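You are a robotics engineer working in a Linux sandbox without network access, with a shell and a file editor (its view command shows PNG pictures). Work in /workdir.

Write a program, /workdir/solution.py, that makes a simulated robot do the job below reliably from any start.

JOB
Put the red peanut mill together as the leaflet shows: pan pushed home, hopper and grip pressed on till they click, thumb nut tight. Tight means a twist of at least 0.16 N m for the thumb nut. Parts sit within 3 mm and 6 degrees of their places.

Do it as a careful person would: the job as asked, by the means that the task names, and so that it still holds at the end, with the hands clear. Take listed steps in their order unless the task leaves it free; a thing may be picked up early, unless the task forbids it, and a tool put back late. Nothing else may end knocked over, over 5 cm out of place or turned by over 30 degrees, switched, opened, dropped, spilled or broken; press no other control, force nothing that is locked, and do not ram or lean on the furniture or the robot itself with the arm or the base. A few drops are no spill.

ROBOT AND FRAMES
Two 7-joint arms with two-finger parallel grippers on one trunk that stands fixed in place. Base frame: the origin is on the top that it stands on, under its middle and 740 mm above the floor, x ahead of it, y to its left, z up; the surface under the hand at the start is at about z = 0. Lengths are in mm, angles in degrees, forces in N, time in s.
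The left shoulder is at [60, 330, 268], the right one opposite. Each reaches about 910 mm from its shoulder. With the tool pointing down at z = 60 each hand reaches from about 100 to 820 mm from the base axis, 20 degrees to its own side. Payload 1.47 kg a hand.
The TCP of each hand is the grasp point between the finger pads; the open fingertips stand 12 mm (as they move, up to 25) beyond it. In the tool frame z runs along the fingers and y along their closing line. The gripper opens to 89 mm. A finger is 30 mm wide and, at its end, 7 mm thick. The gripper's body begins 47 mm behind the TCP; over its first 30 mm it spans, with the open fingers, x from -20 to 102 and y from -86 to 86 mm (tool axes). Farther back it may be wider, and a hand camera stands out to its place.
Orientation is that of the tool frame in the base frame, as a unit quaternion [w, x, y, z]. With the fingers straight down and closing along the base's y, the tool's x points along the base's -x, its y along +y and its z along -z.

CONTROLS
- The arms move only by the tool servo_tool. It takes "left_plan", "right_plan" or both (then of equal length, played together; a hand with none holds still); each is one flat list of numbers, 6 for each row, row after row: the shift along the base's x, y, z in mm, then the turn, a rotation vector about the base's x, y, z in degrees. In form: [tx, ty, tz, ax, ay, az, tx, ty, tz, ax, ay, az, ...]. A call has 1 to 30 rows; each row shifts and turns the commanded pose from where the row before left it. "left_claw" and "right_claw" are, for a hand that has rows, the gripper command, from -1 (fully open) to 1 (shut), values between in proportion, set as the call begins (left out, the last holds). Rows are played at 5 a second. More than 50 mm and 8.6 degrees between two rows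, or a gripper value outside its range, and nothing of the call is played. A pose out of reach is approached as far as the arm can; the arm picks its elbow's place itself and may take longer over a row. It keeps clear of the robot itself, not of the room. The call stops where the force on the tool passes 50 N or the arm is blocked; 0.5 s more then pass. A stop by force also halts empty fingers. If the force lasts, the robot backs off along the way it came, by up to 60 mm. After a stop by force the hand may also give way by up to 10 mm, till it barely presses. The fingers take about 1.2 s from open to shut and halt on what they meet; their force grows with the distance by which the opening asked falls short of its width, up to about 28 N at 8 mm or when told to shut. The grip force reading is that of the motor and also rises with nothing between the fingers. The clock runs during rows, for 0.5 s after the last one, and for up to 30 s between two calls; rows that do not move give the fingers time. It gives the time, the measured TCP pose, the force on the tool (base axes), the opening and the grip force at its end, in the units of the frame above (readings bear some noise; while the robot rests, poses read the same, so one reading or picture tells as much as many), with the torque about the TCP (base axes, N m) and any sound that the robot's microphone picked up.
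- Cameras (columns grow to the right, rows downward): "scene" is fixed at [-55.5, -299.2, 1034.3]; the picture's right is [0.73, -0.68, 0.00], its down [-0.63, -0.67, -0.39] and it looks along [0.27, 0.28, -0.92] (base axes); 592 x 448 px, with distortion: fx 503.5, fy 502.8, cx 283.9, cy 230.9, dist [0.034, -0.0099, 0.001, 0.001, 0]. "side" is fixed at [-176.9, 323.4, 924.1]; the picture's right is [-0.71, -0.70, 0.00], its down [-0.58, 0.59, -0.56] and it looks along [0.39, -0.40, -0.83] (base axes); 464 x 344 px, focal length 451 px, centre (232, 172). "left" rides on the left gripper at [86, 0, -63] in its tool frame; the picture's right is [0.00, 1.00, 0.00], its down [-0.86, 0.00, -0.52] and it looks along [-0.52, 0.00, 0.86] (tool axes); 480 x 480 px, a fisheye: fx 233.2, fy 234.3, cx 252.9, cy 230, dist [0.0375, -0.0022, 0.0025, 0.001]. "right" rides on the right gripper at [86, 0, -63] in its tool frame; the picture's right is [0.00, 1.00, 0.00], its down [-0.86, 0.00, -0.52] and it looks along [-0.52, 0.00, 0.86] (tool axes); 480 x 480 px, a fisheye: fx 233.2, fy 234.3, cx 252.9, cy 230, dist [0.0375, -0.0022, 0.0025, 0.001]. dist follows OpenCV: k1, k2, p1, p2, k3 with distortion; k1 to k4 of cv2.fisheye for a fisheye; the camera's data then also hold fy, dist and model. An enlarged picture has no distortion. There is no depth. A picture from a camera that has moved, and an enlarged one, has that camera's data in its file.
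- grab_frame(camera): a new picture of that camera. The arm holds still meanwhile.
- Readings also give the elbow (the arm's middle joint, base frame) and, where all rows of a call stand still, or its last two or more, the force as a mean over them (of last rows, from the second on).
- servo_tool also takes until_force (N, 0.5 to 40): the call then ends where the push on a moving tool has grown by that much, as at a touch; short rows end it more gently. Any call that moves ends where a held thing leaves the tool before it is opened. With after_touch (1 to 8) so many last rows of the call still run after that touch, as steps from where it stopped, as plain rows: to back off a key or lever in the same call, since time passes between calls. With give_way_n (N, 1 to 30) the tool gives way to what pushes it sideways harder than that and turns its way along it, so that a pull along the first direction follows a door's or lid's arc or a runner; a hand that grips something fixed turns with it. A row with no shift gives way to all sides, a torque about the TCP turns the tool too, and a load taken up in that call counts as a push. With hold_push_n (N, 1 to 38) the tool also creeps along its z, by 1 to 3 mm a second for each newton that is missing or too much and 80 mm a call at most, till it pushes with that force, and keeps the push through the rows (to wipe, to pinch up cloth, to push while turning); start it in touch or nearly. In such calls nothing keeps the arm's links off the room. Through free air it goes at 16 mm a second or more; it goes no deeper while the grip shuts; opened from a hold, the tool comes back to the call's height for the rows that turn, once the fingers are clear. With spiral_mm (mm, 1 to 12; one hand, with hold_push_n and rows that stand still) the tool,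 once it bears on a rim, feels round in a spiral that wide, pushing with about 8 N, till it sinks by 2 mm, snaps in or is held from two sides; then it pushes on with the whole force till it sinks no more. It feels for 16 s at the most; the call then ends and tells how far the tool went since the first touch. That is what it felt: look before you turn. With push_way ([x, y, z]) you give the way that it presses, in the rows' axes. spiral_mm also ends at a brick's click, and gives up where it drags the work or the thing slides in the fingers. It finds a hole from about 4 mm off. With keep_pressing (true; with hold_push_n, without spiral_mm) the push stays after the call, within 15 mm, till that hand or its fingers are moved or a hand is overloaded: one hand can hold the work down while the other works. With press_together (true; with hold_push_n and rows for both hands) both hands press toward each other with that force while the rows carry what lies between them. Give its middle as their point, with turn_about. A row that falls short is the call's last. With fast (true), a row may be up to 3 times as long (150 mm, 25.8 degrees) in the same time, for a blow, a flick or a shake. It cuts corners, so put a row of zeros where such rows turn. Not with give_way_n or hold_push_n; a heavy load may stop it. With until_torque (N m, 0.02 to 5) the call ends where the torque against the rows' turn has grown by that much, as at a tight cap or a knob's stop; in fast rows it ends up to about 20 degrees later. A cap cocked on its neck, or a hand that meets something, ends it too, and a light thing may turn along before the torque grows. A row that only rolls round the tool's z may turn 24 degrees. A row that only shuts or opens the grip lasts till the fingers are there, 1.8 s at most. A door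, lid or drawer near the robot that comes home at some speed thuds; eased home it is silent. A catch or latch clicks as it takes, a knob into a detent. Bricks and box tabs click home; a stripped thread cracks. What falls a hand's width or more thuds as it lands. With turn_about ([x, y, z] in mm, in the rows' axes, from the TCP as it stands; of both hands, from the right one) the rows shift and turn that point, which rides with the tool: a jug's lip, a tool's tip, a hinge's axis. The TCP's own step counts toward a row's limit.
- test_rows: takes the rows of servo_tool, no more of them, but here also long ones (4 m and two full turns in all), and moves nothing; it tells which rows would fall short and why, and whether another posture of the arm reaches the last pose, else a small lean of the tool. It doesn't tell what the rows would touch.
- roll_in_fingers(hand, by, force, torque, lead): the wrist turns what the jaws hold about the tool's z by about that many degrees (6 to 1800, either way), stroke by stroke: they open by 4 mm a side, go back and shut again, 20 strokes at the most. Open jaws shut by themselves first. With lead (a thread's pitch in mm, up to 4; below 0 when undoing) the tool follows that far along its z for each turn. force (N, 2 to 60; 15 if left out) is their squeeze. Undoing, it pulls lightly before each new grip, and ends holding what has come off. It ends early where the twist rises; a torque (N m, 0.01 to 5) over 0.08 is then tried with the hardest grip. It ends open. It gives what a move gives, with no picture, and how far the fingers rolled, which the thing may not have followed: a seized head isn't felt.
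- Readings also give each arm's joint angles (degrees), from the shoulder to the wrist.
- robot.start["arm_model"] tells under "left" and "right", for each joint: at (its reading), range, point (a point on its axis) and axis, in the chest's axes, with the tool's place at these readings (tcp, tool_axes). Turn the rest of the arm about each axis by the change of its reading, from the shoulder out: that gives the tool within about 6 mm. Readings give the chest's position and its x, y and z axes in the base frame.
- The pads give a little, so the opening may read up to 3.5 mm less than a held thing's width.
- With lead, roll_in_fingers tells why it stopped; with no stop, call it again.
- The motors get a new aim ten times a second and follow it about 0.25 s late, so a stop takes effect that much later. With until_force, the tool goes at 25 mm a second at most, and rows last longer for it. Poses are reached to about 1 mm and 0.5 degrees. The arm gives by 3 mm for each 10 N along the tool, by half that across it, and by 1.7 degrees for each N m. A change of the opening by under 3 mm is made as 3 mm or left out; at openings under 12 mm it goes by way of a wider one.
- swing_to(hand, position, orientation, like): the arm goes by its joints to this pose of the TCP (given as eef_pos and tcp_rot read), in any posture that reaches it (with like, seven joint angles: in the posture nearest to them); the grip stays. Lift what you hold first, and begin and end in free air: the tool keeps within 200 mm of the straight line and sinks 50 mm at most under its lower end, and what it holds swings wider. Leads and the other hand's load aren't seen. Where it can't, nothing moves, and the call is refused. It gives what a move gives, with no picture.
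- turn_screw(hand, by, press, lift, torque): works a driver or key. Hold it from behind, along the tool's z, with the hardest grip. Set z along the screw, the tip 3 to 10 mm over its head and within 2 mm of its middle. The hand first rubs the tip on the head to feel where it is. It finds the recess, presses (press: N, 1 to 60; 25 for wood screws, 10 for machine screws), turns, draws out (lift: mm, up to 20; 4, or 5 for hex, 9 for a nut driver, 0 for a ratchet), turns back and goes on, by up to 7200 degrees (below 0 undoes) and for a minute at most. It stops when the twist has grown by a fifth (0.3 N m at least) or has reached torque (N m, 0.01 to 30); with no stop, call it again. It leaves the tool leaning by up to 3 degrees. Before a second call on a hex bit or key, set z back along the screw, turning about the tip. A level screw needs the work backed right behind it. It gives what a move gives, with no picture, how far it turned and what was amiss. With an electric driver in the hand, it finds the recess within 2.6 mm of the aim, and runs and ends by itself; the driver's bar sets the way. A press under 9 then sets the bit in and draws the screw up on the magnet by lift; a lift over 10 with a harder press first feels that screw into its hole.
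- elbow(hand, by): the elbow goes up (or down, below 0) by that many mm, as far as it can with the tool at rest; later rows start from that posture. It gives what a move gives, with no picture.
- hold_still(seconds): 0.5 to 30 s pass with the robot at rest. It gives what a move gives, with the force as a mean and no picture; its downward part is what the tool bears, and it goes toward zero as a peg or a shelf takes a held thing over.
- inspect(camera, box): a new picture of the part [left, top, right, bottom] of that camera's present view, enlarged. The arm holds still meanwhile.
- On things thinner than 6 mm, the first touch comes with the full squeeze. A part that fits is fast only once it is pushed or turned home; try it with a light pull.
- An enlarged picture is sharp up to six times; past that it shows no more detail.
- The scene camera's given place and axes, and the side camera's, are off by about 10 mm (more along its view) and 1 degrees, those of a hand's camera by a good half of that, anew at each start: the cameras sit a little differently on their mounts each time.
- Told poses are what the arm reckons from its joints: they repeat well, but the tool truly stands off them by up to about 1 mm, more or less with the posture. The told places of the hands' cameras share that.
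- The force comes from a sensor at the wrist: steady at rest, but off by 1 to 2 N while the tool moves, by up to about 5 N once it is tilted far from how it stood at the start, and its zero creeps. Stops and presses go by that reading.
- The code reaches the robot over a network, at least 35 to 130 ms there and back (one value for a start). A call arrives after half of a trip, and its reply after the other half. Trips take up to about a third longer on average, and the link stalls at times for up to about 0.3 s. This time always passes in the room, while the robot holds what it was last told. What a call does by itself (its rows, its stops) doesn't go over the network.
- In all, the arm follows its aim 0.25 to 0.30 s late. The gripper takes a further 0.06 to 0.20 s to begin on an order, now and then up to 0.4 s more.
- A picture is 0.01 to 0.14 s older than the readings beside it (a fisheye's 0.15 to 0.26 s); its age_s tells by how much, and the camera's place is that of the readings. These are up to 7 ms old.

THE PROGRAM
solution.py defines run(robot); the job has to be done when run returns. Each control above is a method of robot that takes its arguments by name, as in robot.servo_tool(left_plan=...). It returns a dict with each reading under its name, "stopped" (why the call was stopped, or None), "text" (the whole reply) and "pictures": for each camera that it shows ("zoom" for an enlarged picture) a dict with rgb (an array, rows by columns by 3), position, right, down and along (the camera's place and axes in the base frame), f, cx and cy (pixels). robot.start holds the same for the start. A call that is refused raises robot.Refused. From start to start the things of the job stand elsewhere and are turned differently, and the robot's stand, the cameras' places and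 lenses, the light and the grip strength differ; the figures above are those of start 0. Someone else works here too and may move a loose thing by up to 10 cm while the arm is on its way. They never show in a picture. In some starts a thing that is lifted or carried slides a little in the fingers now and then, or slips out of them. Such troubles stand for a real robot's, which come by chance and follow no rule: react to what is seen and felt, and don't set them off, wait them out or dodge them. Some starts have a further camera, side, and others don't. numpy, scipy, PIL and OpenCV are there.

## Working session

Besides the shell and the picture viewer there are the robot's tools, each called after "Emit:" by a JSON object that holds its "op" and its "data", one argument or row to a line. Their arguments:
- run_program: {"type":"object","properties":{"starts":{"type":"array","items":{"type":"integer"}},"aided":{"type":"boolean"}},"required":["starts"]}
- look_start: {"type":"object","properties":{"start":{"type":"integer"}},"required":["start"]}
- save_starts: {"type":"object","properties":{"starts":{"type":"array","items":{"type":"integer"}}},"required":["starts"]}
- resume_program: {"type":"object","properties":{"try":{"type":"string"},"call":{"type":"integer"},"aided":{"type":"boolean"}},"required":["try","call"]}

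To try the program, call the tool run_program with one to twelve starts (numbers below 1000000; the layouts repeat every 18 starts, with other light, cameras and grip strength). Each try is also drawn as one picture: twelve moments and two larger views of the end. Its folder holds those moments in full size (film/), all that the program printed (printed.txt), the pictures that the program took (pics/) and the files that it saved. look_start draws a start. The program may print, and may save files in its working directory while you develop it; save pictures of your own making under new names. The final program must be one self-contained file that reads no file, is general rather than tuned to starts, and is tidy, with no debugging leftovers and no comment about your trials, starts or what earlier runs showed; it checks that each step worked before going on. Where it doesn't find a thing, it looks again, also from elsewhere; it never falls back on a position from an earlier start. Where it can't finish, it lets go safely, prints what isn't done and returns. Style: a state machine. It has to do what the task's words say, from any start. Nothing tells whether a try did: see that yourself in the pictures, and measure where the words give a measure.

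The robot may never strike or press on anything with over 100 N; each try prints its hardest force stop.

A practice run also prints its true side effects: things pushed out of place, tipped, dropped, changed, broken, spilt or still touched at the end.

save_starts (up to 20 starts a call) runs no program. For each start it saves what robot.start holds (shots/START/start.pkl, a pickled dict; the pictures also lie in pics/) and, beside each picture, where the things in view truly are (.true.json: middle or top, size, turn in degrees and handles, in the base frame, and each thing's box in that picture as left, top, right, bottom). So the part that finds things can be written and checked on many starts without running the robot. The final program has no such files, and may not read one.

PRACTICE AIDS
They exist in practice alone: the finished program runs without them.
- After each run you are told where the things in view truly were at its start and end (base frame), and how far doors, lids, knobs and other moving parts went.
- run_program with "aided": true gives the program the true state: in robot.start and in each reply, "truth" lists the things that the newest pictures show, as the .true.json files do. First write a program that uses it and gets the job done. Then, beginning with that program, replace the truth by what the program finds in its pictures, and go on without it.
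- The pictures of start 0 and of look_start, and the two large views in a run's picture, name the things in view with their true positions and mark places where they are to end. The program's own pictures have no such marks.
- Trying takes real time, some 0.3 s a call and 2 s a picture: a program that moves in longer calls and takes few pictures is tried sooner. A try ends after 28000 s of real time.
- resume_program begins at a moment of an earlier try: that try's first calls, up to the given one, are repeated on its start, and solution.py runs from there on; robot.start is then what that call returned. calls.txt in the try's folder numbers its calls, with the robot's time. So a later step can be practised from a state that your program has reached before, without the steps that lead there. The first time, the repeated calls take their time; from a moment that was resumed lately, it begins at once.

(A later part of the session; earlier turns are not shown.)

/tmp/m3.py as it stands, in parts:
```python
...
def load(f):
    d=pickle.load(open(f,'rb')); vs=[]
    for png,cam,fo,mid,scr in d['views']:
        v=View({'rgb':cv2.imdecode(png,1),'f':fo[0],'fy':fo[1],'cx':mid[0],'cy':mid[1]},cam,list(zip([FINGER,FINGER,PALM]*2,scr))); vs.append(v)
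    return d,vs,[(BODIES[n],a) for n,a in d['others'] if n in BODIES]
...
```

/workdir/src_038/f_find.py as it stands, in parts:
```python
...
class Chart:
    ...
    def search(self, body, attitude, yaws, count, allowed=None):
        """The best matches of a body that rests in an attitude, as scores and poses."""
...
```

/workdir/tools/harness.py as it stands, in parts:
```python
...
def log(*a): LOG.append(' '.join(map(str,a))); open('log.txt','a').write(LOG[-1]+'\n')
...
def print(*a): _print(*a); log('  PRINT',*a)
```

```bash
cd /workdir; for s in 85 86 88 89; do echo == $s; awk '/grip pick/,/grip press/' runs/043_start$s/log.txt | grep -v "crank \[" | cut -c1-190 | head -32; done
```

```text
== 85
448 grip pick (sim 817, real 839)
   begin left cost 3.9 w29 yaw -165 lean -45 at [-18.4  -4.9  36.2] q [79, 43, -17, 74, -30, 62, -70]
   confirm 454 grip [0.41] w0.35 n199 [-2.8 -3.  -0.2] [-0.8 -0.4 -2.7] 
   confirm 457 grip [0.43] w0.36 n168 [ 0.2  0.6 -0.5] [-0.5 -0.2 -0.3] 
   > 459 l  p [424.1, -246.9, 43.9] F [3.3, 0.0, 0.6] w 28.6
  PRINT grip, pick: the grip isn't in the left hand
!! TROUBLE
461 grip recover (sim 845, real 858)
   > 462 l ['heard: thud'] p [420.7, -239.7, 171.9] F [3.7, -0.1, -0.4] w 42.8
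462 grip seek (sim 846, real 859)
   examine 480 grip [0.67, 0.57] w0.56 n422 [ 507.4 -239.7   14.2] tilt 83 yaw -34 
480 grip pick (sim 866, real 875)
   begin right cost 3.6 w29 yaw -165 lean -45 at [-19.4  -5.2  37.2] q [-1, 20, -7, 106, 32, 84, 17]
   confirm 485 grip [0.54] w0.45 n197 [ 1.   0.4 -0. ] [-0.1  0.   0.2] 
   confirm 488 grip [0.49] w0.46 n179 [-0.3 -0.   0.4] [-0.8  0.6  0.3] 
   > 490 r  p [516.7, -255.9, 35.5] F [0.1, -0.8, 0.0] w 28.6
492 grip carry (sim 889, real 889)
   begin right cost 0.9 to [ 75.8   0.6 149.9] tilt 3 q [79, 3, -8, 117, -28, 92, 143]
   measure 500 grip [0.47, 0.44] w0.42 n322 [-0.4 -0.5 -1.9] [ 1.3 -1.3 -0.2] [0.45/426 [0.  0.5 0.3]] [0.48/1082 [-0.9  0.8 -0.1]]
500 grip insert (sim 900, real 900)
   measure 504 grip [0.45, 0.5] w0.45 n323 [ 0.4  0.6 -0. ] [ 1.2 -0.3 -0.1] [0.46/403 [-0.1  0.7  0.5]] [0.50/658 [-0.9  0.3 -0.4]]
   measure 508 grip [0.46, 0.47] w0.44 n324 [ 0.1  0.1 -0.1] [ 0.   0.1 -0. ] [0.47/394 [0.6 0.5 0.2]] [0.52/653 [-0.4  0.1 -0. ]]
   ease 520 -20.1:0.4 -17.8:0.0 -15.2:0.1 -14.4:0.1 -11.8:0.2 -10.5:0.2 -8.0:0.3 -5.8:0.4 -4.4:0.3 -1.9:0.1 -0.6:0.4/F2,1
522 grip verify (sim 920, real 921)
   verify 525 grip [0.41, 0.51] w0.41 n342 [-0.1  0.4  0.9] [-0.3  0.6  0.1] [0.48/574 [0.1 0.4 0.2]] [0.50/707 [-0.4  0.1 -0. ]]
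525 grip press (sim 921, real 925)
== 86
554 grip pick (sim 939, real 977)
   begin right cost 5.4 w29 yaw 15 lean 30 at [-19.7  -5.3  38.3] q [125, -14, 5, 151, -26, 91, 135]
   confirm 562 grip [0.58] w0.42 n164 [0.2 0.2 0.1] [-0.   0.   0.2] 
   confirm 565 grip [0.55] w0.42 n172 [-0.4  0.1 -0.3] [-0.1  0.   0.1] 
   > 567 r  p [36.2, -196.1, 35.4] F [0.6, 0.2, -0.1] w 28.3
569 grip carry (sim 974, real 1004)
   begin right cost 0.4 to [ 75.2  -1.4 149.3] tilt 4 q [44, 5, -8, 111, 26, 77, 60]
  PRINT grip, carry: the grip isn't in the right hand
!! TROUBLE
576 grip recover (sim 993, real 1025)
   > 577 r ['heard: thud'] p [365.5, 8.0, 231.2] F [1.4, 0.2, 0.0] w 42.8
577 grip verify (sim 995, real 1026)
   verify 584 grip [0.13, 0.1] w0.05 n411 [-0.6 -0.   1.5] [-3.1  1.3  0.3] [0.49/1230 [ 0.7 -0.6  0.2]] [0.47/1006 [ 1.4 -1.1  0.9]]
584 grip seek (sim 1004, real 1036)
   examine 596 grip [0.64, 0.59] w0.57 n413 [428.1 114.   22.3] tilt 84 yaw -21 
596 grip pick (sim 1020, real 1050)
   begin left cost 3.7 w29 yaw 15 lean 60 at [-20.1  -5.4  30.9] q [37, 21, -7, 98, 4, 88, -146]
   confirm 600 grip [0.63] w0.54 n160 [-0.6 -0.2  0.3] [-0.1  0.  -0. ] 
   confirm 603 grip [0.67] w0.66 n208 [-0.1  0.3  0.8] [ 0.3 -0.1  0.1] 
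   > 605 l  p [437.6, 108.2, 43.3] F [-1.1, 0.2, 0.5] w 28.8
607 grip carry (sim 1043, real 1067)
   begin left cost 1.3 to [ 75.1  -1.6 150.2] tilt 3 q [83, 19, -12, 106, -39, 96, -40]
   measure 615 grip [0.57, 0.45] w0.46 n422 [ 1.  -0.8 -0.2] [-1.5 -1.5  0.1] [0.55/416 [ 0.1 -1.2  0.3]] [0.46/949 [-0.  -0.2 -0.4]]
615 grip insert (sim 1054, real 1077)
   measure 619 grip [0.5, 0.49] w0.46 n419 [ 0.  -0.2  0. ] [ 0.  -0.2 -0. ] [0.58/363 [-0.4 -1.5  0.2]] [0.52/931 [0.  0.2 0.1]]
   ease 631 -20.1:0.4 -17.8:0.8 -15.6:0.4 -14.5:0.1/F1,1 -11.8:0.8 -9.7:0.3/F0,1 -7.9:0.1 -6.3:0.4 -4.1:0.2 -1.9:0.2/F0,2 -0.7:0.5/F3,2
633 grip verify (sim 1071, real 1095)
   verify 636 grip [0.4, 0.45] w0.38 n365 [0.1 0.3 1. ] [-0.5 -0.3 -0. ] [0.56/317 [ 0.5 -0.9 -0.4]] [0.50/929 [ 0.2  0.4 -0.2]]
636 grip press (sim 1072, real 1098)
== 88
655 grip pick (sim 1192, real 1153)
   begin right cost 3.0 w29 yaw 180 lean -45 at [-19.1   0.   36.2] q [-2, 9, -12, 120, 22, 86, 31]
   confirm 660 grip [0.54] w0.45 n200 [-0.1  0.4 -0.1] [0.2 0.1 0.1] 
   confirm 663 grip [0.46] w0.39 n181 [ 0.2 -0.3 -0.2] [-0.3 -0.2 -0.1] 
   > 665 r  p [413.9, -327.5, 34.2] F [0.4, 0.6, 0.0] w 28.8
667 grip carry (sim 1219, real 1171)
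   > 670 swing_to ['heard: thud', 'stopped (right hand): the held thing left the tool; the commanded pose is now the measured one']
   POSTURE OFF 670 [ 24.   2. -11. 114.  26.  96. -51.] [4.2, -3.3, -4.4, 114.9, 17.5, 93.0, 9.7]
  PRINT grip, carry: the right arm's swing was cut short: stopped (right hand): the held thing left the tool; the commanded pose is now the measured one
!! TROUBLE
670 grip recover (sim 1225, real 1175)
671 grip seek (sim 1226, real 1175)
   examine 683 grip [0.05] w0.01 n86 [ 350.6 -483.1   21.2] tilt 84 yaw -149 
   examine 691 grip [0.6, 0.68] w0.56 n412 [ 482.7 -150.1   14.4] tilt 84 yaw -117 
691 grip pick (sim 1253, real 1194)
   begin right cost 4.6 w29 yaw 180 lean -60 at [-22.1   0.   31.7] q [25, -3, -11, 136, 33, 43, 93]
   confirm 696 grip [0.52] w0.43 n197 [0.7 0.5 0.2] [-0.2  0.1  0.3] 
   confirm 699 grip [0.53] w0.51 n201 [-0.4 -0.1  0.4] [ 0.1 -0.  -0. ] 
   > 701 r  p [481.3, -160.2, 37.8] F [0.4, 0.4, 0.0] w 28.8
703 grip carry (sim 1278, real 1209)
   begin right cost 1.4 to [ 75.6   1.3 149.5] tilt 4 q [39, 12, -4, 112, 37, 100, -145]
   measure 711 grip [0.42, 0.4] w0.32 n373 [ 0.8 -0.2 -0.1] [ 0.3  0.7 -0. ] [0.45/350 [1.7 1.3 0.1]] [0.48/1027 [1.4 0.5 0.3]]
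711 grip insert (sim 1290, real 1221)
   measure 715 grip [0.45, 0.42] w0.39 n371 [-0.1  0.2 -0.1] [ 0.1 -0.4  0. ] [0.47/301 [1.1 0.6 0.2]] [0.47/977 [ 0.8 -0.3  0.3]]
   ease 728 -21.7:0.3 -19.4:0.1 -18.6:0.5 -16.2:0.3 -14.1:0.1 -11.8:0.0 -9.5:0.3 -8.6:0.6 -5.7:0.2 -3.5:0.6 -2.9:0.4 -1.5:0.5/F6,1
730 grip verify (sim 1313, real 1241)
   verify 733 grip [0.51, 0.38] w0.41 n371 [ 0.3 -0.2  2. ] [ 2.1 -0.3 -0.2] [0.50/373 [ 0.4  0.2 -0.1]] [0.49/1005 [ 0.3 -0.6  0.5]]
733 grip press (sim 1314, real 1244)
== 89
500 grip pick (sim 952, real 953)
   begin left cost 3.6 w29 yaw 0 lean 60 at [-17.3   0.   37. ] q [82, 23, -12, 102, -23, 44, 72]
   confirm 505 grip [0.63] w0.61 n206 [4.2 3.7 1. ] [-0.9 -0.5 -3.4] 
   confirm 508 grip [0.66] w0.65 n209 [-0.2  0.2  0.2] [0.4 0.3 0.2] 
   > 510 l  p [316.3, -223.6, 43.1] F [0.1, -0.8, 0.1] w 28.4
512 grip carry (sim 977, real 973)
   > 513 swing_to ['heard: thud', 'stopped (left hand): the held thing left the tool; the commanded pose is now the measured one']
   POSTURE OFF 513 [ 78.  18. -13.  98. -41. 100. -52.] [71.6, 25.4, -9.9, 85.8, -26.8, 98.8, -48.2]
  PRINT grip, carry: the left arm's swing was cut short: stopped (left hand): the held thing left the tool; the commanded pose is now the measured one
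!! TROUBLE
513 grip recover (sim 981, real 975)
514 grip verify (sim 982, real 977)
   verify 520 grip [0.12, 0.15] w0.07 n374 [-1.1  1.2 -1.6] [-1.9  0.1  0.5] [0.49/785 [-1.8 -0.5  1.9]] [0.44/1161 [-1.5  0.1  0.4]]
520 grip seek (sim 989, real 984)
   examine 532 grip [0.69, 0.53] w0.56 n412 [366.  118.2  28.4] tilt 180 yaw -0 
532 grip pick (sim 1003, real 995)
   begin left cost 24.5 w29 yaw 0 lean -150 at [10.7  0.   8.4] q [33, 9, -7, 116, 14, 83, 20]
   confirm 536 grip [0.69] w0.64 n211 [ 1.  -0.4 -0.1] [-0.  -0.1 -0. ] 
   confirm 539 grip [0.65] w0.58 n212 [-0.4 -0.   0.1] [0.1 0.1 0. ] 
   > 541 l  p [378.7, 117.7, 39.1] F [0.3, -0.6, -0.3] w 28.8
543 grip carry (sim 1027, real 1012)
543 grip set_down (sim 1027, real 1012)
   begin left cost 21.3 to [155.3 125.8  22.1] tilt 105 q [20, -6, -14, 141, 41, 72, -136]
   measure 550 grip [0.58, 0.31] w0.40 n387 [ 0.1 -0.3 -0.5] [ 0.1 -0.3 -0.2] 
   ease 556 -11.4:0.6 -8.0:0.6 -5.9:0.8 -3.5:0.8 -3.3:0.3/F3,1
   examine 567 grip [0.52, 0.71] w0.58 n440 [356.8 152.2  22.8] tilt 83 yaw -99 
567 grip pick (sim 1068, real 1042)
   begin left cost 3.3 w29 yaw 180 lean -60 at [-17.3   0.   37. ] q [53, -16, -7, 144, -27, 61, -58]
   confirm 571 grip [0.48] w0.42 n198 [-0.5  0.4  0.4] [ 0.1 -0.5 -0.1] 
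   confirm 574 grip [0.45] w0.43 n207 [-0.6 -0.1  0.2] [ 0.1 -0.2  0.1] 
   > 576 l  p [348.7, 138.0, 42.2] F [0.5, -0.6, 0.4] w 28.4
578 grip carry (sim 1092, real 1060)
```

```bash
cd /workdir; cat > /tmp/w.py <<'E'
import glob,re,pickle,os
for f in sorted(glob.glob('runs/03[3-8]_start*/log.txt')+glob.glob('runs/043_start*/log.txt')):
    L=open(f).read().split('\n')
    for i,l in enumerate(L):
        m=re.search(r"PRINT (\w+), (\w+): the \w+ isn't in the (\w+) hand",l)
        if m:
            n=int(L[i+2].split()[0]); p=f"{os.path.dirname(f)}/ck_{n:04d}.pkl"
            if os.path.exists(p):
                c=pickle.load(open(p,'rb')); h=m[3]; ld=c['job']['load'][h]
                print(f[5:-8],m[1],m[2],n,'w',c['now'][h+'_width'],'of',ld and ld[2],'F',c['now'][h+'_force'],'g',c['now'][h+'_grasp_force'],'z',c['now'][h+'_eef_pos'][2],'|',[x[:60] for x in L[i-2:i] if 'heard' in x or 'left the' in x],'| next',L[i+3][:40])
E
python3 /tmp/w.py
```

```text
035_start46 auger pick 259 w 13.7 of 18.8 F [-0.1, -1.6, 6.7] g 27.8 z 38.2 | [] | next 262 auger seek (sim 434, real 428)
035_start46 auger pick 284 w 13.7 of 18.8 F [0.0, 0.7, -1.6] g 27.8 z 163.3 | [] | next    > 285 r ['heard: thud'] p [206.5, -39
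036_start64 burr pick 230 w 0.0 of 51 F [0.0, 0.6, -0.1] g 19.5 z 176.6 | ["   > 228 r ['stopped in row 3 (right hand): the held thing l"] | next 231 burr seek (sim 400, real 368)
036_start64 cover pick 398 w 0.0 of 59 F [-0.1, -0.1, 0.0] g 22.5 z 168.8 | ["   > 397 l ['heard: thud', 'stopped in row 3 (left hand): th"] | next 399 cover seek (sim 653, real 605)
036_start65 auger pick 215 w 13.2 of 18.8 F [-0.2, 0.2, -1.9] g 27.7 z 218.9 | [] | next    > 216 l ['heard: thud'] p [262.5, -17
037_start54 auger pick 250 w 0.0 of 18.8 F [0.4, 0.0, 0.1] g 22.0 z 221.3 | ["   > 248 l ['stopped in row 3 (left hand): the held thing le"] | next 251 auger seek (sim 430, real 503)
037_start54 auger pick 278 w 0.0 of 18.8 F [0.2, 0.0, 0.4] g 23.0 z 222.1 | ["   > 276 l ['stopped in row 3 (left hand): the held thing le"] | next 279 auger seek (sim 487, real 554)
037_start57 crank pick 387 w 0.0 of 29 F [0.1, 0.2, -0.3] g 21.2 z 165.2 | ["   > 385 r ['stopped in row 3 (right hand): the held thing l"] | next 388 crank seek (sim 615, real 703)
037_start59 auger pick 257 w 0.0 of 18.8 F [0.0, -0.3, -0.9] g 21.0 z 218.7 | ["   > 255 l ['stopped in row 3 (left hand): the held thing le"] | next 258 auger seek (sim 448, real 512)
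038_start77 auger pick 327 w 12.9 of 18.8 F [1.1, 0.1, -1.9] g 27.5 z 218.3 | [] | next    > 328 l ['heard: thud'] p [208.7, -24
038_start78 auger pick 212 w 13.1 of 18.8 F [0.5, 0.4, -2.0] g 28.3 z 217.9 | [] | next    > 213 r ['heard: thud'] p [435.7, -38
043_start85 grip pick 461 w 24.1 of 29 F [3.8, 0.2, -0.7] g 27.9 z 172.0 | [] | next    > 462 l ['heard: thud'] p [420.7, -23
043_start86 grip carry 576 w 25.3 of 29 F [1.4, 0.0, 0.1] g 28.3 z 231.0 | [] | next    > 577 r ['heard: thud'] p [365.5, 8.0
043_start88 crank pick 485 w 0.0 of 29 F [0.3, 0.5, -0.7] g 22.6 z 170.5 | ["   > 483 r ['stopped in row 3 (right hand): the held thing l"] | next 486 crank seek (sim 778, real 775)
043_start88 crank pick 520 w 0.0 of 29 F [0.4, 0.5, -0.6] g 23.1 z 164.5 | ["   > 518 r ['stopped in row 2 (right hand): the held thing l"] | next 521 crank seek (sim 841, real 822)
043_start88 nut pick 597 w 0.0 of 26.8 F [0.3, 0.1, -0.2] g 17.9 z 166.0 | ["   > 596 l ['stopped in row 2 (left hand): the held thing le"] | next 598 nut seek (sim 952, real 914)
```

```bash
cd /workdir; for d in runs/03[5-8]_start* runs/043_start*; do [ -f $d/log.txt ] || continue; grep -B1 "PRINT.*\(shifted\|made out\)" $d/log.txt | grep measure | sed "s|^|${d:5} |" | cut -c1-130; done; echo; echo "all first measures after pick with |dz|>2.5:"; for d in runs/03[5-8]_start* runs/043_start*; do [ -f $d/log.txt ] || continue; grep "^   measure" $d/log.txt | sed "s|^|${d:5} |"; done | python3 -c "
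import sys,re,numpy as np
for l in sys.stdin:
    v=re.findall(r'\[([^\[\]]*)\]',l)
    try: t=np.array(v[1].split(),float); r=np.array(v[2].split(),float)
    except: continue
    if np.linalg.norm(t)>3.5 or np.linalg.norm(r)>4: print(l[:125].rstrip())
"
```

```text
035_start44    measure 674 pan [0.31, 0.38] w0.22 n532 [ -1.8 -12.3  -7.9] [-16.1   1.7   1.2] [0.20/500 [-0.6  0.5  0.6]] [0.57/8
035_start44    measure 684 pan [0.32, 0.54] w0.33 n549 [-5.1  1.9  1.2] [ 6.4  9.  -1.9] 
035_start46    measure 350 auger [0.52, 0.44] w0.43 n274 [ -4.4  16.1 -13.6] [15.3  3.8 -0.1] [0.45/867 [0.4 0.  0.2]] [0.50/1109 
035_start47    measure 764 pan [0.38] w0.20 n159 [-12.    4.7 -11.9] [ 2.6  8.3 -0.3] 
035_start47    measure 787 pan [0.61] w0.57 n261 [ 8.  -3.9  0.3] [ 5.8 21.5 -0.9] 
036_start62    measure 306 auger [0.42, 0.29] w0.31 n220 [ 4.9 16.3 -9. ] [ 7.7 -3.1  0.3] [0.49/733 [-0.  -0.   1.7]] [0.48/851 [
036_start62    measure 315 auger [0.47, 0.71] w0.54 n226 [  5.  -12.   -9.3] [-9.  -3.5  0.7] [0.42/1068 [-0.3  0.8  0.1]] [0.44/8
037_start54    measure 360 hopper [0.63, 0.61] w0.60 n530 [  0.4   0.  -10.1] [ 0.7 -0.3  0. ] [0.42/767 [ 0.7 -0.4  0.5]] [0.46/7
037_start54    measure 637 grip [0.37, 0.43] w0.27 n325 [ 4.   0.5 -0.7] [-1.7 -3.7 -1. ] [0.56/617 [ 0.9 -2.  -1.1]] [0.50/1146 [
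037_start55    measure 275 auger [0.32, 0.51] w0.39 n197 [ -8.5 -16.2   0.5] [-11.3   6.    0.2] [0.50/356 [ 1.6 -1.3  0.1]] [0.48
037_start60    measure 369 crank [0.58, 0.54] w0.49 n565 [ 0.2 -1.4 -0.8] [-7.3 -1.6  3.1] [0.51/863 [1.6 0.  1. ]] [0.47/1095 [-0
038_start75    measure 439 nut [0.64, 0.57] w0.45 n326 [ 0.1  0.5 -9. ] [-1.2  0.4  0. ] [0.54/1145 [ 0.  -0.7  0.8]] [0.56/1293 [
038_start77    measure 245 burr [0.43, 0.48] w0.28 n742 [ 0.1  0.6 -6.1] [ 0.8 -1.2  0.5] [0.53/514 [ 1.  -0.9 -0.5]] [0.57/559 [ 
038_start82    measure 333 auger [0.35, 0.52] w0.37 n253 [-12.8 -13.6  -1.7] [-9.3  8.7 -0. ] 
043_start84    measure 273 auger [0.54, 0.49] w0.40 n260 [ -7.2 -24.5  16.4] [-20.9   5.2  -0.2] [0.54/655 [1.2 0.4 0.1]] [0.40/10
043_start88    measure 234 auger [0.39] w0.32 n80 [ -0.5 -16.4   1.5] [-7.3  0.8  0.6] 
043_start88    measure 630 nut [0.62, 0.58] w0.46 n319 [ 0.4  0.7 -5.3] [-0.1  0.   0. ] [0.50/1032 [0.6 0.7 1.7]] [0.53/1076 [0.6
043_start91    measure 362 auger [0.33, 0.53] w0.36 n254 [ 20.3  14.5 -10.8] [  7.6 -13.3  -1.6] [0.49/383 [ 0.5 -0.1 -0.2]] [0.52
043_start91    measure 743 grip [0.56, 0.47] w0.43 n376 [ 5.1  1.7 -1.2] [  2.9 -10.1  -0.8] [0.46/760 [-0.3 -1.6  0.9]] [0.51/113

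all first measures after pick with |dz|>2.5:
035_start44    measure 674 pan [0.31, 0.38] w0.22 n532 [ -1.8 -12.3  -7.9] [-16.1   1.7   1.2] [0.20/500 [-0.6  0.5  0.6]] [0
035_start44    measure 684 pan [0.32, 0.54] w0.33 n549 [-5.1  1.9  1.2] [ 6.4  9.  -1.9]
035_start46    measure 350 auger [0.52, 0.44] w0.43 n274 [ -4.4  16.1 -13.6] [15.3  3.8 -0.1] [0.45/867 [0.4 0.  0.2]] [0.50/
035_start47    measure 233 auger [0.46, 0.31] w0.30 n227 [-11.7  12.8  -2.3] [11.2  9.7  0. ] [0.53/952 [-0.5  0.3 -0. ]] [0.
035_start47    measure 764 pan [0.38] w0.20 n159 [-12.    4.7 -11.9] [ 2.6  8.3 -0.3]
035_start47    measure 767 pan [0.38] w0.26 n174 [-7.1  0.7  2. ] [-0.2  0.2 -1.6]
035_start47    measure 772 pan [0.34] w0.27 n269 [-1.3  1.4  6.6] [ 5.  13.8 -3.1]
035_start47    measure 777 pan [0.4] w0.23 n163 [15.3 -5.6 -1.5] [ -4.6 -14.4  -1. ]
035_start47    measure 782 pan [0.36] w0.25 n190 [ 8.8 -4.5  0.2] [ -5.7 -13.9  -2.5]
035_start47    measure 787 pan [0.61] w0.57 n261 [ 8.  -3.9  0.3] [ 5.8 21.5 -0.9]
035_start48    measure 194 pan [0.4, 0.52] w0.39 n535 [-4.1  2.5 -2.8] [4.7 8.  0.6]
036_start62    measure 306 auger [0.42, 0.29] w0.31 n220 [ 4.9 16.3 -9. ] [ 7.7 -3.1  0.3] [0.49/733 [-0.  -0.   1.7]] [0.48/
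036_start62    measure 315 auger [0.47, 0.71] w0.54 n226 [  5.  -12.   -9.3] [-9.  -3.5  0.7] [0.42/1068 [-0.3  0.8  0.1]] [0
036_start62    measure 558 nut [0.64, 0.55] w0.50 n316 [-0.   1.9 -3.4] [ 0.2 -0.5 -0. ] [0.43/1127 [0.1 1.3 1.2]] [0.46/1297
036_start64    measure 260 burr [0.59, 0.5] w0.44 n715 [-0.6 -0.5 -4.1] [ 1.5  0.6 -2.1] [0.45/499 [ 1.5 -0.3 -0.4]] [0.53/74
036_start64    measure 300 auger [0.38, 0.47] w0.28 n242 [-17.8 -16.   -0.1] [-10.1  10.8  -0.3] [0.44/44 [-0.2 -0.5 -0.5]] [
036_start65    measure 596 grip [0.46, 0.13] w0.24 n330 [ 2.6  2.5 -2.6] [  9.9 -10.   -1.1] [0.56/610 [ 1.6 -0.9  0.2]] [0.2
036_start67    measure 214 burr [0.56, 0.54] w0.43 n662 [ 0.  -0.1 -5.5] [ 0.  -0.  -1.4] [0.59/254 [0.3 0.5 0.2]] [0.52/515
037_start54    measure 360 hopper [0.63, 0.61] w0.60 n530 [  0.4   0.  -10.1] [ 0.7 -0.3  0. ] [0.42/767 [ 0.7 -0.4  0.5]] [0
037_start54    measure 637 grip [0.37, 0.43] w0.27 n325 [ 4.   0.5 -0.7] [-1.7 -3.7 -1. ] [0.56/617 [ 0.9 -2.  -1.1]] [0.50/1
037_start54    measure 646 grip [0.38, 0.13] w0.17 n281 [ 2.5  2.  -7.8] [ -7.6 -11.1  -5.5]
037_start55    measure 275 auger [0.32, 0.51] w0.39 n197 [ -8.5 -16.2   0.5] [-11.3   6.    0.2] [0.50/356 [ 1.6 -1.3  0.1]]
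037_start55    measure 352 auger [0.44, 0.61] w0.47 n199 [-1.3 -7.  -1.7] [-1.5  0.4 -0.6] [0.47/216 [-1.5  1.6  0.1]] [0.49/
037_start57    measure 125 pan [0.56, 0.42] w0.46 n768 [-0.7 -2.2 -1.7] [-6.3 -0.  -0.1] [0.50/190 [-0.5  0.3  0.1]] [0.62/44
037_start58    measure 188 burr [0.62, 0.6] w0.58 n775 [ 0.3 -0.8 -3.4] [-0.5  0.9 -2. ] [0.42/483 [ 0.2 -0.2  0.5]] [0.53/44
037_start59    measure 531 nut [0.63, 0.56] w0.46 n302 [ 2.8 -1.3 -2.4] [-0.  -0.8  0. ] [0.49/1029 [-0.6  0.6  0.9]] [0.53/1
037_start60    measure 369 crank [0.58, 0.54] w0.49 n565 [ 0.2 -1.4 -0.8] [-7.3 -1.6  3.1] [0.51/863 [1.6 0.  1. ]] [0.47/109
037_start60    measure 427 nut [0.61, 0.6] w0.52 n307 [ 0.4 -0.9 -3.9] [-0.4 -0.2 -0. ] [0.51/1036 [-0.2  0.8  1.8]] [0.52/11
037_start60    measure 463 grip [0.43, 0.58] w0.41 n297 [ 3.4 -2.1 -0.1] [-2.9 -3.7  0.5] [0.46/307 [1.2 1.3 0. ]] [0.50/1275
037_start69    measure 488 grip [0.4, 0.44] w0.37 n351 [-2.9 -4.1 -3. ] [-9.3 10.3 -0.2] [0.52/383 [-0.4  2.   0.5]] [0.47/75
037_start69    measure 492 grip [0.39, 0.44] w0.38 n340 [5.  4.7 1.8] [ 10.4 -10.4  -0.4] [0.54/364 [0.3 1.2 0.5]] [0.50/734
037_start70    measure 212 pan [0.46, 0.36] w0.37 n411 [ 0.5 -1.1  0.5] [-4.7  0.4 -0.1] [0.53/429 [ 0.1 -1.2  0. ]] [0.49/50
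037_start71    measure 197 burr [0.73, 0.68] w0.62 n508 [ 0.8  0.6 -1.4] [-0.2  0.9  4.3] [0.53/298 [ 0.3 -0.2  0.1]] [0.51/3
038_start75    measure 439 nut [0.64, 0.57] w0.45 n326 [ 0.1  0.5 -9. ] [-1.2  0.4  0. ] [0.54/1145 [ 0.  -0.7  0.8]] [0.56/1
038_start75    measure 495 grip [0.35, 0.6] w0.38 n331 [-2.1 -1.4 -3. ] [-0.2  2.6 -0.1] [0.48/441 [0.1 0.3 0.9]] [0.52/1054
038_start76    measure 129 pan [0.27, 0.54] w0.30 n532 [ 1.7 -6.8 -8.9] [-14.6  -1.2  -0.2] [0.00/0 [-0.  0.  0.]] [0.65/290
038_start77    measure 245 burr [0.43, 0.48] w0.28 n742 [ 0.1  0.6 -6.1] [ 0.8 -1.2  0.5] [0.53/514 [ 1.  -0.9 -0.5]] [0.57/5
038_start77    measure 391 auger [0.4, 0.63] w0.46 n298 [6.8 4.1 0.7] [ 3.4 -5.6 -0. ] [0.50/548 [-0.3  0.5 -0.1]] [0.51/791
038_start78    measure 480 nut [0.53, 0.59] w0.51 n306 [ 0.4 -1.4 -4. ] [ 0.3 -0.2 -0. ] [0.45/1015 [-0.5  1.3  1.9]] [0.54/1
038_start79    measure 526 grip [0.7] w0.65 n207 [ 3.3  0.7 -1.2] [ 0.3 -0.3  0.5] [0.50/354 [-0.9  2.3  0.1]]
038_start80    measure 455 nut [0.62, 0.4] w0.40 n310 [ 0.5 -0.1 -3.9] [-0.   0.1  0. ]
038_start82    measure 333 auger [0.35, 0.52] w0.37 n253 [-12.8 -13.6  -1.7] [-9.3  8.7 -0. ]
038_start83    measure 220 auger [0.43, 0.31] w0.30 n260 [-12.3  11.5  -2. ] [10.3 10.7  0. ] [0.50/957 [-0.3  0.5 -0.3]] [0.
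043_start84    measure 273 auger [0.54, 0.49] w0.40 n260 [ -7.2 -24.5  16.4] [-20.9   5.2  -0.2] [0.54/655 [1.2 0.4 0.1]] [0.
043_start84    measure 283 auger [0.49, 0.65] w0.52 n280 [-4.1  4.2 -0.6] [0.5 1.3 0.2] [0.45/964 [-1.3 -0.4  0.2]] [0.54/798
043_start85    measure 128 pan [0.23, 0.57] w0.32 n502 [1.7 8.7 4.3] [15.4 -1.4  0.6] [0.00/0 [-0. -0.  0.]] [0.61/320 [-0.8
043_start85    measure 132 pan [0.24, 0.56] w0.32 n521 [-0.5 -6.9 -7.4] [-15.    0.1   0.1] [0.00/0 [-0. -0.  0.]] [0.62/319
043_start87    measure 500 grip [0.43, 0.52] w0.45 n344 [ 3.1  1.1 -0.1] [ 2.3 -4.1 -0.3] [0.53/472 [ 0.2  0.9 -0.3]] [0.51/6
043_start88    measure 234 auger [0.39] w0.32 n80 [ -0.5 -16.4   1.5] [-7.3  0.8  0.6]
043_start88    measure 377 hopper [0.64, 0.6] w0.55 n509 [ 0.1 -0.1 -4.3] [0.  0.2 0. ] [0.46/562 [1.2 0.3 1. ]] [0.38/647 [-
043_start88    measure 630 nut [0.62, 0.58] w0.46 n319 [ 0.4  0.7 -5.3] [-0.1  0.   0. ] [0.50/1032 [0.6 0.7 1.7]] [0.53/1076
043_start89    measure 159 pan [0.36, 0.46] w0.34 n433 [-0.1 -7.7 -5.8] [-15.2  -0.4  -0.5] [0.62/430 [-0.1 -0.1  0. ]] [0.48
043_start91    measure 343 auger [0.4, 0.47] w0.40 n204 [ 0.9 -4.1  3.2] [-0.4  0.3  0.4] [0.56/307 [ 0.7  1.  -0.3]] [0.50/8
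043_start91    measure 362 auger [0.33, 0.53] w0.36 n254 [ 20.3  14.5 -10.8] [  7.6 -13.3  -1.6] [0.49/383 [ 0.5 -0.1 -0.2]]
043_start91    measure 370 auger [0.5, 0.32] w0.30 n271 [  7.9 -12.8  -3.7] [-9.8 -6.2 -0. ] [0.51/358 [-0.6 -0.6  0.4]] [0.5
043_start91    measure 398 auger [0.56, 0.61] w0.49 n225 [ 2.9 -4.6 -2.2] [-3.9 -2.  -0.2] [0.46/246 [-0.6 -0.2 -0.1]] [0.56/
043_start91    measure 743 grip [0.56, 0.47] w0.43 n376 [ 5.1  1.7 -1.2] [  2.9 -10.1  -0.8] [0.46/760 [-0.3 -1.6  0.9]] [0.5
```

```bash
cd /workdir; cat src/b3_vision.py src/g1_world.py src/g2_locate.py
```

```text
# ---------------------------------------------------------------- pictures and pose fitting

# How well a model's edges match a picture where the thing isn't; more than that is evidence.
CHANCE = 0.25


class View:
    """A picture with its camera's pose, and what of the robot stands in front of the lens."""

    def __init__(self, picture, camera, screens=()):
        self.rgb, self.camera, self.screens = picture["rgb"], camera, list(screens)
        self.focal = np.array([picture["f"], picture.get("fy", picture["f"])])
        self.middle = np.array([picture["cx"], picture["cy"]])
        self.fisheye = picture["dist"] if picture.get("model") == "fisheye" else None
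        self.cache = {}

    @property
    def eye(self):
        return self.camera[:3, 3]

    def project(self, points):
        p = (np.atleast_2d(points) - self.eye) @ self.camera[:3, :3]
        if self.fisheye is None:
            return p[:, :2] / np.maximum(p[:, 2:], 1) * self.focal + self.middle
        r = np.hypot(p[:, 0], p[:, 1]) + 1e-9
        t = np.arctan2(r, p[:, 2])
        bent = t * np.polyval([*self.fisheye[::-1], 1], t * t)
        return p[:, :2] * (bent / r)[:, None] * self.focal + self.middle

    def covers(self, uv, border=3):
        inside = np.all((uv > border) & (uv < np.array(self.rgb.shape[1::-1]) - 1 - border), 1)
        if self.fisheye is not None:
            inside &= np.linalg.norm((uv - self.middle) / self.focal, axis=1) < 1.08
        return inside

    def scale(self, point):
        """Pixels for each mm at a point."""
        return self.focal[0] / np.linalg.norm(point - self.eye)

    def tones(self):
        return np.log(self.rgb.astype(np.float32) + 30)

    def slopes(self, blur):
        """The picture's gradients and their noise."""
        if blur not in self.cache:
            smooth = cv2.GaussianBlur(self.tones(), (0, 0), blur)
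            gx, gy = (cv2.Sobel(smooth, cv2.CV_32F, *d, scale=blur / 8) for d in ((1, 0), (0, 1)))
            noise = np.median(np.sqrt(np.sum(gx[::3, ::3] ** 2 + gy[::3, ::3] ** 2, 2)))
            self.cache[blur] = gx, gy, float(np.clip(noise, 0.003, 0.012))
        return self.cache[blur]

    def profiles(self, uv, normals, offsets, blur):
        """How clear an edge crosses each normal at each offset, from 0 to 1."""
        gx, gy, noise = self.slopes(blur)
        at = (uv[:, None] + offsets[:, None] * normals[:, None]).astype(np.float32)
        gx, gy = (cv2.remap(g, at, None, cv2.INTER_LINEAR) for g in (gx, gy))
        nx, ny = normals.T[:, :, None, None]
        across, along = np.sum((gx * nx + gy * ny) ** 2, 2), np.sum((gx * ny - gy * nx) ** 2, 2)
        strength = np.sqrt(np.maximum(0, across - 4 * along - noise ** 2))
        return np.sqrt(across), strength / (strength + 4 * noise)


def visible_edges(pieces, T, view, others=(), most=900):
    """Edge points and directions, in the base frame, of pieces (body, pose) that move with T."""
    placed = [(body, T @ at) for body, at in pieces]
    found = []
    for body, at in placed:
        rows = body.edges(apply(inv(at), view.eye))
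        points, ways = apply(at, rows[:, :3]), rows[:, 3:] @ at[:3, :3].T
        keep = np.flatnonzero(view.covers(view.project(points)) &
                              (np.abs(np.sum(unit(points - view.eye) * ways, 1)) < 0.97))
        keep = keep[np.linspace(0, len(keep) - 1, min(most, len(keep))).astype(int)]
        for cover, where in placed + list(others) + view.screens:
            back = inv(where)
            keep = keep[~cover.hides(apply(back, points[keep]), apply(back, view.eye))]
        found.append(np.c_[points, ways][keep])
    return np.vstack(found)


class Trace:
    """The edges that one view shows near a model's edges, and how the model's edges move with its pose."""

    def __init__(self, view, rows, pivot, reach):
        points = rows[:, :3]
        self.scale = view.scale(points.mean(0))
        self.uv = view.project(points)
        flow = np.stack([view.project(points + 0.1 * e) - self.uv for e in np.eye(3)], 2) * 10
        self.normals = unit(np.einsum("nij,nj->ni", flow, rows[:, 3:]))[:, ::-1] * (1, -1)
        push = np.einsum("ni,nij->nj", self.normals, flow)
        self.jacobian = np.c_[push, np.cross(points - pivot, push)]
        span = max(4.0, reach * self.scale)
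        self.step = 2.0 if span > 45 else 1.0
        self.offsets = np.arange(-np.ceil(span / self.step), np.ceil(span / self.step) + 1) * self.step
        height, clear = view.profiles(self.uv, self.normals, self.offsets, 1.8 if span > 45 else 1.1)
        before, here, after = height[:, :-2], height[:, 1:-1], height[:, 2:]
        peak = (here > before) & (here >= after)
        self.peaks = np.pad(clear[:, 1:-1] * peak, ((0, 0), (1, 1)))
        exact = self.offsets[1:-1] + self.step * (after - before) / (2 * np.maximum(2 * here - before - after, 1e-9))
        best = np.argsort(-self.peaks[:, 1:-1], 1)[:, :7]
        self.places = np.take_along_axis(exact * peak, best, 1)
        self.weights = np.take_along_axis(self.peaks[:, 1:-1], best, 1)

    def merits(self, moves, width):
        """For many small moves of the model, how near its edges come to those of the picture."""
        near = np.exp(-0.5 * ((self.offsets[:, None, None] - self.places) / max(width * self.scale, 1)) ** 2)
        table = (near * self.weights).max(2)
        table[[0, -1]] = 0
        index = np.clip(np.rint((moves @ self.jacobian.T - self.offsets[0]) / self.step), 0, len(table) - 1)
        return table[index.astype(int), np.arange(table.shape[1])].mean(1)

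    def pull(self, move, width):
        """The weight and the miss in pixels of each edge point."""
        miss = self.places - (self.jacobian @ move)[:, None]
        width = max(width * self.scale, 0.7)
        near = self.weights * np.exp(-0.5 * (miss / width) ** 2)
        total = near.sum(1) + 1e-9
        return total / (total + 0.15) / (width ** 2 + 1), np.sum(near * miss, 1) / total

    def support(self, move):
        """How well the picture bears out all the edges, and those of the direction that it bears out least."""
        miss = self.places - (self.jacobian @ move)[:, None]
        borne = (self.weights * np.exp(-0.5 * (miss / max(0.4 * self.scale, 0.9)) ** 2)).max(1)
        shares = (self.normals @ arc(1, 0, 157.5, count=8).T) ** 4 + 1e-9
        return borne.mean(), np.min(borne @ shares / shares.sum(0))


class Fit:
    """The pose at which a model's edges match those of some views."""

    def __init__(self, pieces, guess, views, spread, others=(), pivot=None, play=0.5, frame=np.eye(4)):
        """spread: how far the guess may be off, in mm along and degrees about the axes of the frame."""
        self.pose, self.scores, self.information = guess, [0.0], np.zeros((6, 6))
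        self.score = self.weakest = self.points = self.evidence = 0
        centre = pieces[0][0].centre if pivot is None else pivot
        sigma = np.r_[spread[:3], np.radians(spread[3:])] + 1e-4
        wide = min(30.0, 2 * (sigma[:3].max() + 0.6 * pieces[0][0].radius * sigma[3:].max()))
        scatter = np.kron(np.eye(2), frame[:3, :3]) * sigma
        prior = np.linalg.inv(scatter @ scatter.T)
        stages = (max(wide, 4.0), 250), (max(wide / 3, 3.0), 400), (2.5, 700), (1.5, 900)
        for stage, (reach, most) in enumerate(stages):
            self.pivot = apply(self.pose, centre)
            seen = [(view, visible_edges(pieces, self.pose, view, others, most)) for view in views]
            traces = [Trace(view, rows, self.pivot, reach) for view, rows in seen if len(rows) > 12]
            if not traces:
                return
            off = np.r_[self.pivot - apply(guess, centre), np.radians(rotvec(self.pose @ inv(guess)))]
            if stage < 2:
                move = self.explore(traces, off, prior, scatter / (1 + 1.5 * stage), reach)
                moves = self.settle(traces, move, off, prior, play, (reach / 12, reach / 20))
            else:
                moves = self.settle(traces, np.zeros(6), off, prior, play, (reach / 3.5, reach / 5, reach / 8))
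            self.pose = pose(self.pivot) @ twist(moves[0]) @ pose(-self.pivot) @ self.pose
        supports = np.array([trace.support(move) for trace, move in zip(traces, moves[1:])])
        counts = [len(trace.uv) for trace in traces]
        self.scores, self.points = supports[:, 0], sum(counts)
        self.score, self.weakest = np.average(supports, 0, np.minimum(counts, 100))
        self.evidence = (self.scores - CHANCE) @ counts / len(views)

    def beats(self, rival, margin):
        """Whether this fit has more evidence than another, by a margin for each edge point."""
        return self.evidence > rival.evidence + margin * rival.points / len(rival.scores)

    @staticmethod
    def explore(traces, off, prior, scatter, reach):
        """A random search that narrows down on the best moves."""
        random = np.random.default_rng(0)
        best = np.zeros((1, 6))
        for count, narrow, width in ((1500, 1.0, 1 / 7), (700, 0.35, 1 / 11), (500, 0.15, 1 / 18)):
            moves = np.vstack([best, best[np.arange(count) % len(best)] +
                               random.normal(size=(count, 6)) @ scatter.T * narrow])
            merit = np.mean([trace.merits(moves, reach * width) for trace in traces], 0)
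            best = moves[np.argsort(0.002 * np.sum((moves + off) @ prior * (moves + off), 1) - merit)[:20]]
        return best[0]

    def settle(self, traces, move, off, prior, play, widths):
        """Weighted least squares; each camera may stand off its told place by about the play."""
        size = 6 + 3 * len(traces)
        x = np.r_[move, np.zeros(size - 6)]
        prior = block_diag(prior, np.eye(size - 6) / (play if len(traces) > 1 else 1e-3) ** 2)
        maps = [np.c_[np.eye(6), np.eye(6, 3) @ np.eye(3, size - 6, 3 * i)] for i in range(len(traces))]
        for width in np.repeat(widths, 4):
            H, g = np.zeros((size, size)), np.zeros(size)
            for trace, M in zip(traces, maps):
                weight, miss = trace.pull(M @ x, width)
                J = trace.jacobian @ M
                H, g = H + 0.4 * J.T @ (J * weight[:, None]), g + 0.4 * J.T @ (weight * miss)
            x = x + np.linalg.solve(H + prior, g - prior @ (x + np.r_[off, np.zeros(size - 6)]))
        self.information = H[:6, :6]
        return [x[:6]] + [M @ x for M in maps]


def shows_through(body, place, views, things):
    """Whether the views show edges of other things that the body would hide if it were there."""
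    back, supports = inv(place), []
    moves = [np.r_[offset, 0, 0, 0] for offset in itertools.product((-1, 0, 1), repeat=3)]
    for view in views:
        rows = visible_edges(things, np.eye(4), view)
        rows = rows[body.hides(apply(back, rows[:, :3]), apply(back, view.eye), 1.5)]
        if len(rows) > 40:
            trace = Trace(view, rows, place[:3, 3], 3)
            supports.append(max(trace.support(move)[0] for move in moves))
    return sum(supports) > (CHANCE + 0.03) * len(supports)


def solve_mount(sightings, mount, mill):
    """A camera's true pose on its hand and the mill's pose, from the mill's fits in views from several sides.

    A sighting is the tool's pose and the fit that was made with the camera on the given mount.
    """
    def unpack(x):
        return mount @ twist(x[:6]), pose(x[6:9]) @ mill @ turn(EZ, np.degrees(x[9]))

    def misses(x):
        truly, place = unpack(x)
        found = [x[:3] / 6, x[3:6] / 0.012, [(place[2, 3] - BOARD_TOP) / 0.4]]
        for tool, fit in sightings:
            drift = tool @ mount @ inv(truly) @ inv(tool) @ place @ inv(fit.pose)
            miss = np.r_[apply(drift, fit.pivot) - fit.pivot, np.radians(rotvec(drift))]
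            doubt = np.linalg.inv(fit.information + 1e-6 * np.eye(6)) * 9 + np.diag([0.5] * 3 + [0.002] * 3) ** 2
            found.append(np.linalg.solve(np.linalg.cholesky(doubt), miss))
        return np.concatenate(found)

    result = least_squares(misses, np.zeros(10), loss="soft_l1", x_scale=[1, 1, 1, .005, .005, .005, 1, 1, 1, .005])
    return *unpack(result.x), float(np.sqrt(np.mean(result.fun ** 2)))



# ---------------------------------------------------------------- what is known of the bench

UPRIGHT = np.eye(4)
FIXTURES = [(TABLE, UPRIGHT), (STAND, UPRIGHT), *((FOOT, pose(foot)) for foot in FEET),
            (Body([block(-600, 900, 690, 1200, 0, 1200, False)]), UPRIGHT)]
BACK_WALL = Body([block(193, 400, -1200, 1200, 0, 1200, False), block(-35, 400, -1200, 1200, 600, 1200, False)])
CLUTTER = Body([block(-90, 900, 570, 1200, 0, 130, False), block(-90, 900, -1200, -570, 0, 130, False)])
UNSEEN = [(BACK_WALL, shift(450)),
          (Body([Prism([[(440, 0), (900, 0), (900, 270), (586, 270)]], -900, 900, False)]), turn(EX, 90))]
PARTS_TOP = 105.0
PARTS_LAYER = Body([block(60, 900, -900, 900, 0, PARTS_TOP, False)])
FLOOR = (TABLE, BODIES["board"], BODIES["fittings"])


class World:
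    def __init__(self):
        self.mill = self.board = self.leaflet = None
        self.mill_in_doubt = True
        self.loose = {}
        self.seats = {"mill": np.eye(4)}
        self.square = 0.0

    def assembly(self, without=None):
        """The mill and what is on it, in the mill's frame."""
        return [(BODIES[name], seat) for name, seat in self.seats.items() if name != without]

    def stack(self):
        """The mill and those parts on it that have no play."""
        return [(BODIES[name], seat) for name, seat in self.seats.items() if name not in ("pan", "crank", "grip")]

    def mounted(self, without=None):
        return [(body, self.mill @ seat) for body, seat in self.assembly(without)]

    def seat(self, name):
        """Where a part goes now: the crank follows the auger's square and the grip the crank's pin."""
        if name == "crank":
            return SEATS[name] @ turn(EZ, self.square)
        if name == "grip":
            return self.seats.get("crank", SEATS["crank"]) @ inv(SEATS["crank"]) @ SEATS[name]
        return SEATS[name]

    def turn_crank(self, place):
        """Notes the crank's pose in the mill's frame; the grip goes along."""
        before, self.seats["crank"] = self.seat("grip"), place
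        if "grip" in self.seats:
            self.seats["grip"] = self.seat("grip") @ inv(before) @ self.seats["grip"]

    def spot_mill(self, views):
        """Notes where the mill stands if one of some overviews shows it; tells whether one does."""
        body, fits = BODIES["mill"], []
        for view in filter(shows_red, views):
            for _, guess in Chart([view], [BOARD_TOP]).search(body, UPRIGHT, range(0, 360, 5), 2):
                if view.covers(view.project(apply(guess, body.centre)), 40)[0]:
                    fits += [Fit(self.stack(), guess @ turn(EZ, spin), [view], (5, 5, 8, 0.8, 0.8, 3))
                             for spin in (0, 90, 180, 270)]
        fit = max(fits, key=lambda fit: fit.score, default=None)
        if fit is None or fit.score < 0.3:
            return False
        self.mill, self.mill_in_doubt = level(fit.pose, BOARD_TOP), False
        return True

    def furniture(self):
        if self.board is None or self.leaflet is None:
            return FIXTURES + UNSEEN
        return FIXTURES + [(BODIES["board"], self.board), (BODIES["fittings"], self.board),
                           (CLUTTER, shift(y=self.board[1, 3])), (BODIES["leaflet"], self.leaflet),
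                           (BACK_WALL, self.leaflet @ turn(EX, -90))]

    def strewn(self, without=None):
        return [(BODIES[name], at) for name, at in self.loose.items() if name != without]

    def things(self, without=None):
        """Everything that is known to stand on the bench."""
        return self.furniture() + self.strewn(without) + self.mounted(without)

    def hazards(self):
        """What a swinging arm keeps clear of: it stays above any place where a part might lie."""
        if self.mill_in_doubt:
            return self.furniture() + [(PARTS_LAYER, UPRIGHT), (PARTS_LAYER, shift(z=80))]
        return self.things() + [(PARTS_LAYER, UPRIGHT)]


def level(T, height):
    """The pose set upright at a height."""
    return pose((*T[:2, 3], height)) @ turn(EZ, heading(T[:3, 0]))


def shows_red(view):
    red, green, blue = view.rgb.transpose(2, 0, 1)
    return np.mean((red > 1.7 * green + 8) & (blue > 0.7 * green)) > 0.005


def find_furniture(views, others):
    """The poses of the board and of the leaflet behind it."""
    chart = Chart(views, [0])
    matches = chart.search(BODIES["board"], UPRIGHT, np.arange(-102, -78, 0.5), 3)
    board = best_fit(BODIES["board"], [at for _, at in matches], views, (4, 4, 0, 0, 0, 0.7), others, play=2)

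    def behind(poses):
        gaps = np.array([apply(inv(board.pose) @ at, [(0, -210, 0), (0, 210, 0)])[:, 1].min() for at in poses]) - 140
        return (gaps > 12) & (gaps < 150)

    lower_edge = Body([block(-1, 1, -210, 210, 0, 2)], 4.0)
    matches = chart.search(lower_edge, UPRIGHT, np.arange(-8, 8.1, 0.5), 3, behind)
    guesses = [at @ shift(y=y) @ turn(EX, 90) for _, at in matches for y in (-20, 0, 20)]
    leaflet = best_fit(BODIES["leaflet"], guesses, views, (2, 7, 0, 0, 0, 0.5), others, play=2)
    if min(board.score, leaflet.score) < 0.3:
        raise Trouble("the board or the leaflet wasn't made out")
    return board.pose, leaflet.pose


# How a part is likely to lie, and how else it may come to rest: the axis and the angle of its tilt,
# and the step of its turns about the vertical. The parts that are easiest to tell come first.
RESTS = {"pan": [(EY, 0, 5)], "hopper": [(EY, 0, 360)], "cover": [(EY, 0, 360)], "crank": [(EY, 0, 5)],
         "burr": [(EY, 0, 15)], "auger": [(EY, 0, 360), (EY, 90, 8)], "nut": [(EY, 0, 360), (EY, 45, 30)],
         "grip": [(EY, 83, 15)]}
TUMBLES = {"pan": [(EY, 180, 5), (EY, 90, 5), (EY, -90, 5)], "hopper": [(EY, 90, 8)],
           "cover": [(EY, 180, 360), (EY, 90, 10)], "crank": [(EY, 190, 5), (EX, 90, 5), (EX, -90, 5)],
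           "burr": [(EY, 180, 15), (EX, 90, 10)], "auger": [], "nut": [(EY, 180, 360), (EY, 90, 15)],
           "grip": [(EY, 0, 360)]}

# The middle of each part's plainest outline: turned over about it, the part looks much the same.
CORES = {"pan": (0, 37.5, 18), "burr": (0, 0, 12), "auger": (0, 0, 41), "hopper": (0, 0, 28), "cover": (0, 0, 12.5),
         "crank": (37.5, 0, 5), "nut": (0, 0, 9.5), "grip": (0, 0, 19)}


def turned_over(name):
    return turn(EX, 180, CORES[name])


def by_lugs(place, views, things):
    """The burr's pose, turned about its axis to where the views show its lugs if that is plainly elsewhere."""
    fit = best_fit(LUGS, [place @ turn(EZ, spin) for spin in range(-90, 90, 10)], views, (0.2, 0.2, 0.2, 0.2, 0.2, 4),
                   things + [(RING, place)], frame=place, play=0.3)
    spin = wrap(heading((inv(place) @ fit.pose)[:3, 0]), 180)
    return place @ turn(EZ, spin) if fit.evidence > 12 and abs(spin) > 4 else place


def lookalikes(name, place, views, things):
    """The poses that a part's pose may have been mistaken for; nothing shows which end of the hopper is which."""
    turns = [(EX, 180)] * (name != "hopper") + [(EY, 180), (EZ, 180)] * (name in ("pan", "crank"))
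    poses = [place @ turn(axis, degrees, CORES[name]) for axis, degrees in turns]
    return [by_lugs(each, views, things) for each in poses + [place]] if name == "burr" else poses


def find_part(name, chart, world, count, tumbled):
    """Fits of a part, the best first, at places that nothing else takes up."""
    body, things, fits = BODIES[name], world.things(name), []
    core = body_balls(body) * (1, 1, 1, 0)
    core = core[body.distance(core[:, :3]) < 0.5]
    solids = [(each, at) for each, at in things if each not in FLOOR]

    def free(poses):
        middles = (poses @ np.r_[body.centre, 1])[:, :3]
        taken = [np.all(np.abs(apply(inv(at), middles) - each.centre) < each.high - each.centre, 1)
                 for each, at in world.strewn(name)]
        return (room_among(solids, carried(poses, core)) > -1.5) & ~np.any(taken, 0)

    for axis, tilt, step in RESTS[name] + TUMBLES[name] * tumbled:
        for score, guess in chart.search(body, turn(axis, tilt), range(0, 360, step), count, free):
            clear = best_views(chart.views, apply(guess, body.centre), solids)
            fit = Fit([(body, UPRIGHT)], guess, clear, (2.5, 2.5, 3, 9, 9, 4), things)
            fits.append((score * (fit.score - 0.2) * np.sqrt(fit.points / len(fit.scores)), fit))
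    return [fit for _, fit in sorted(fits, key=lambda pair: -pair[0]) if fit.score > 0.15 and fit.weakest > 0.06]
```

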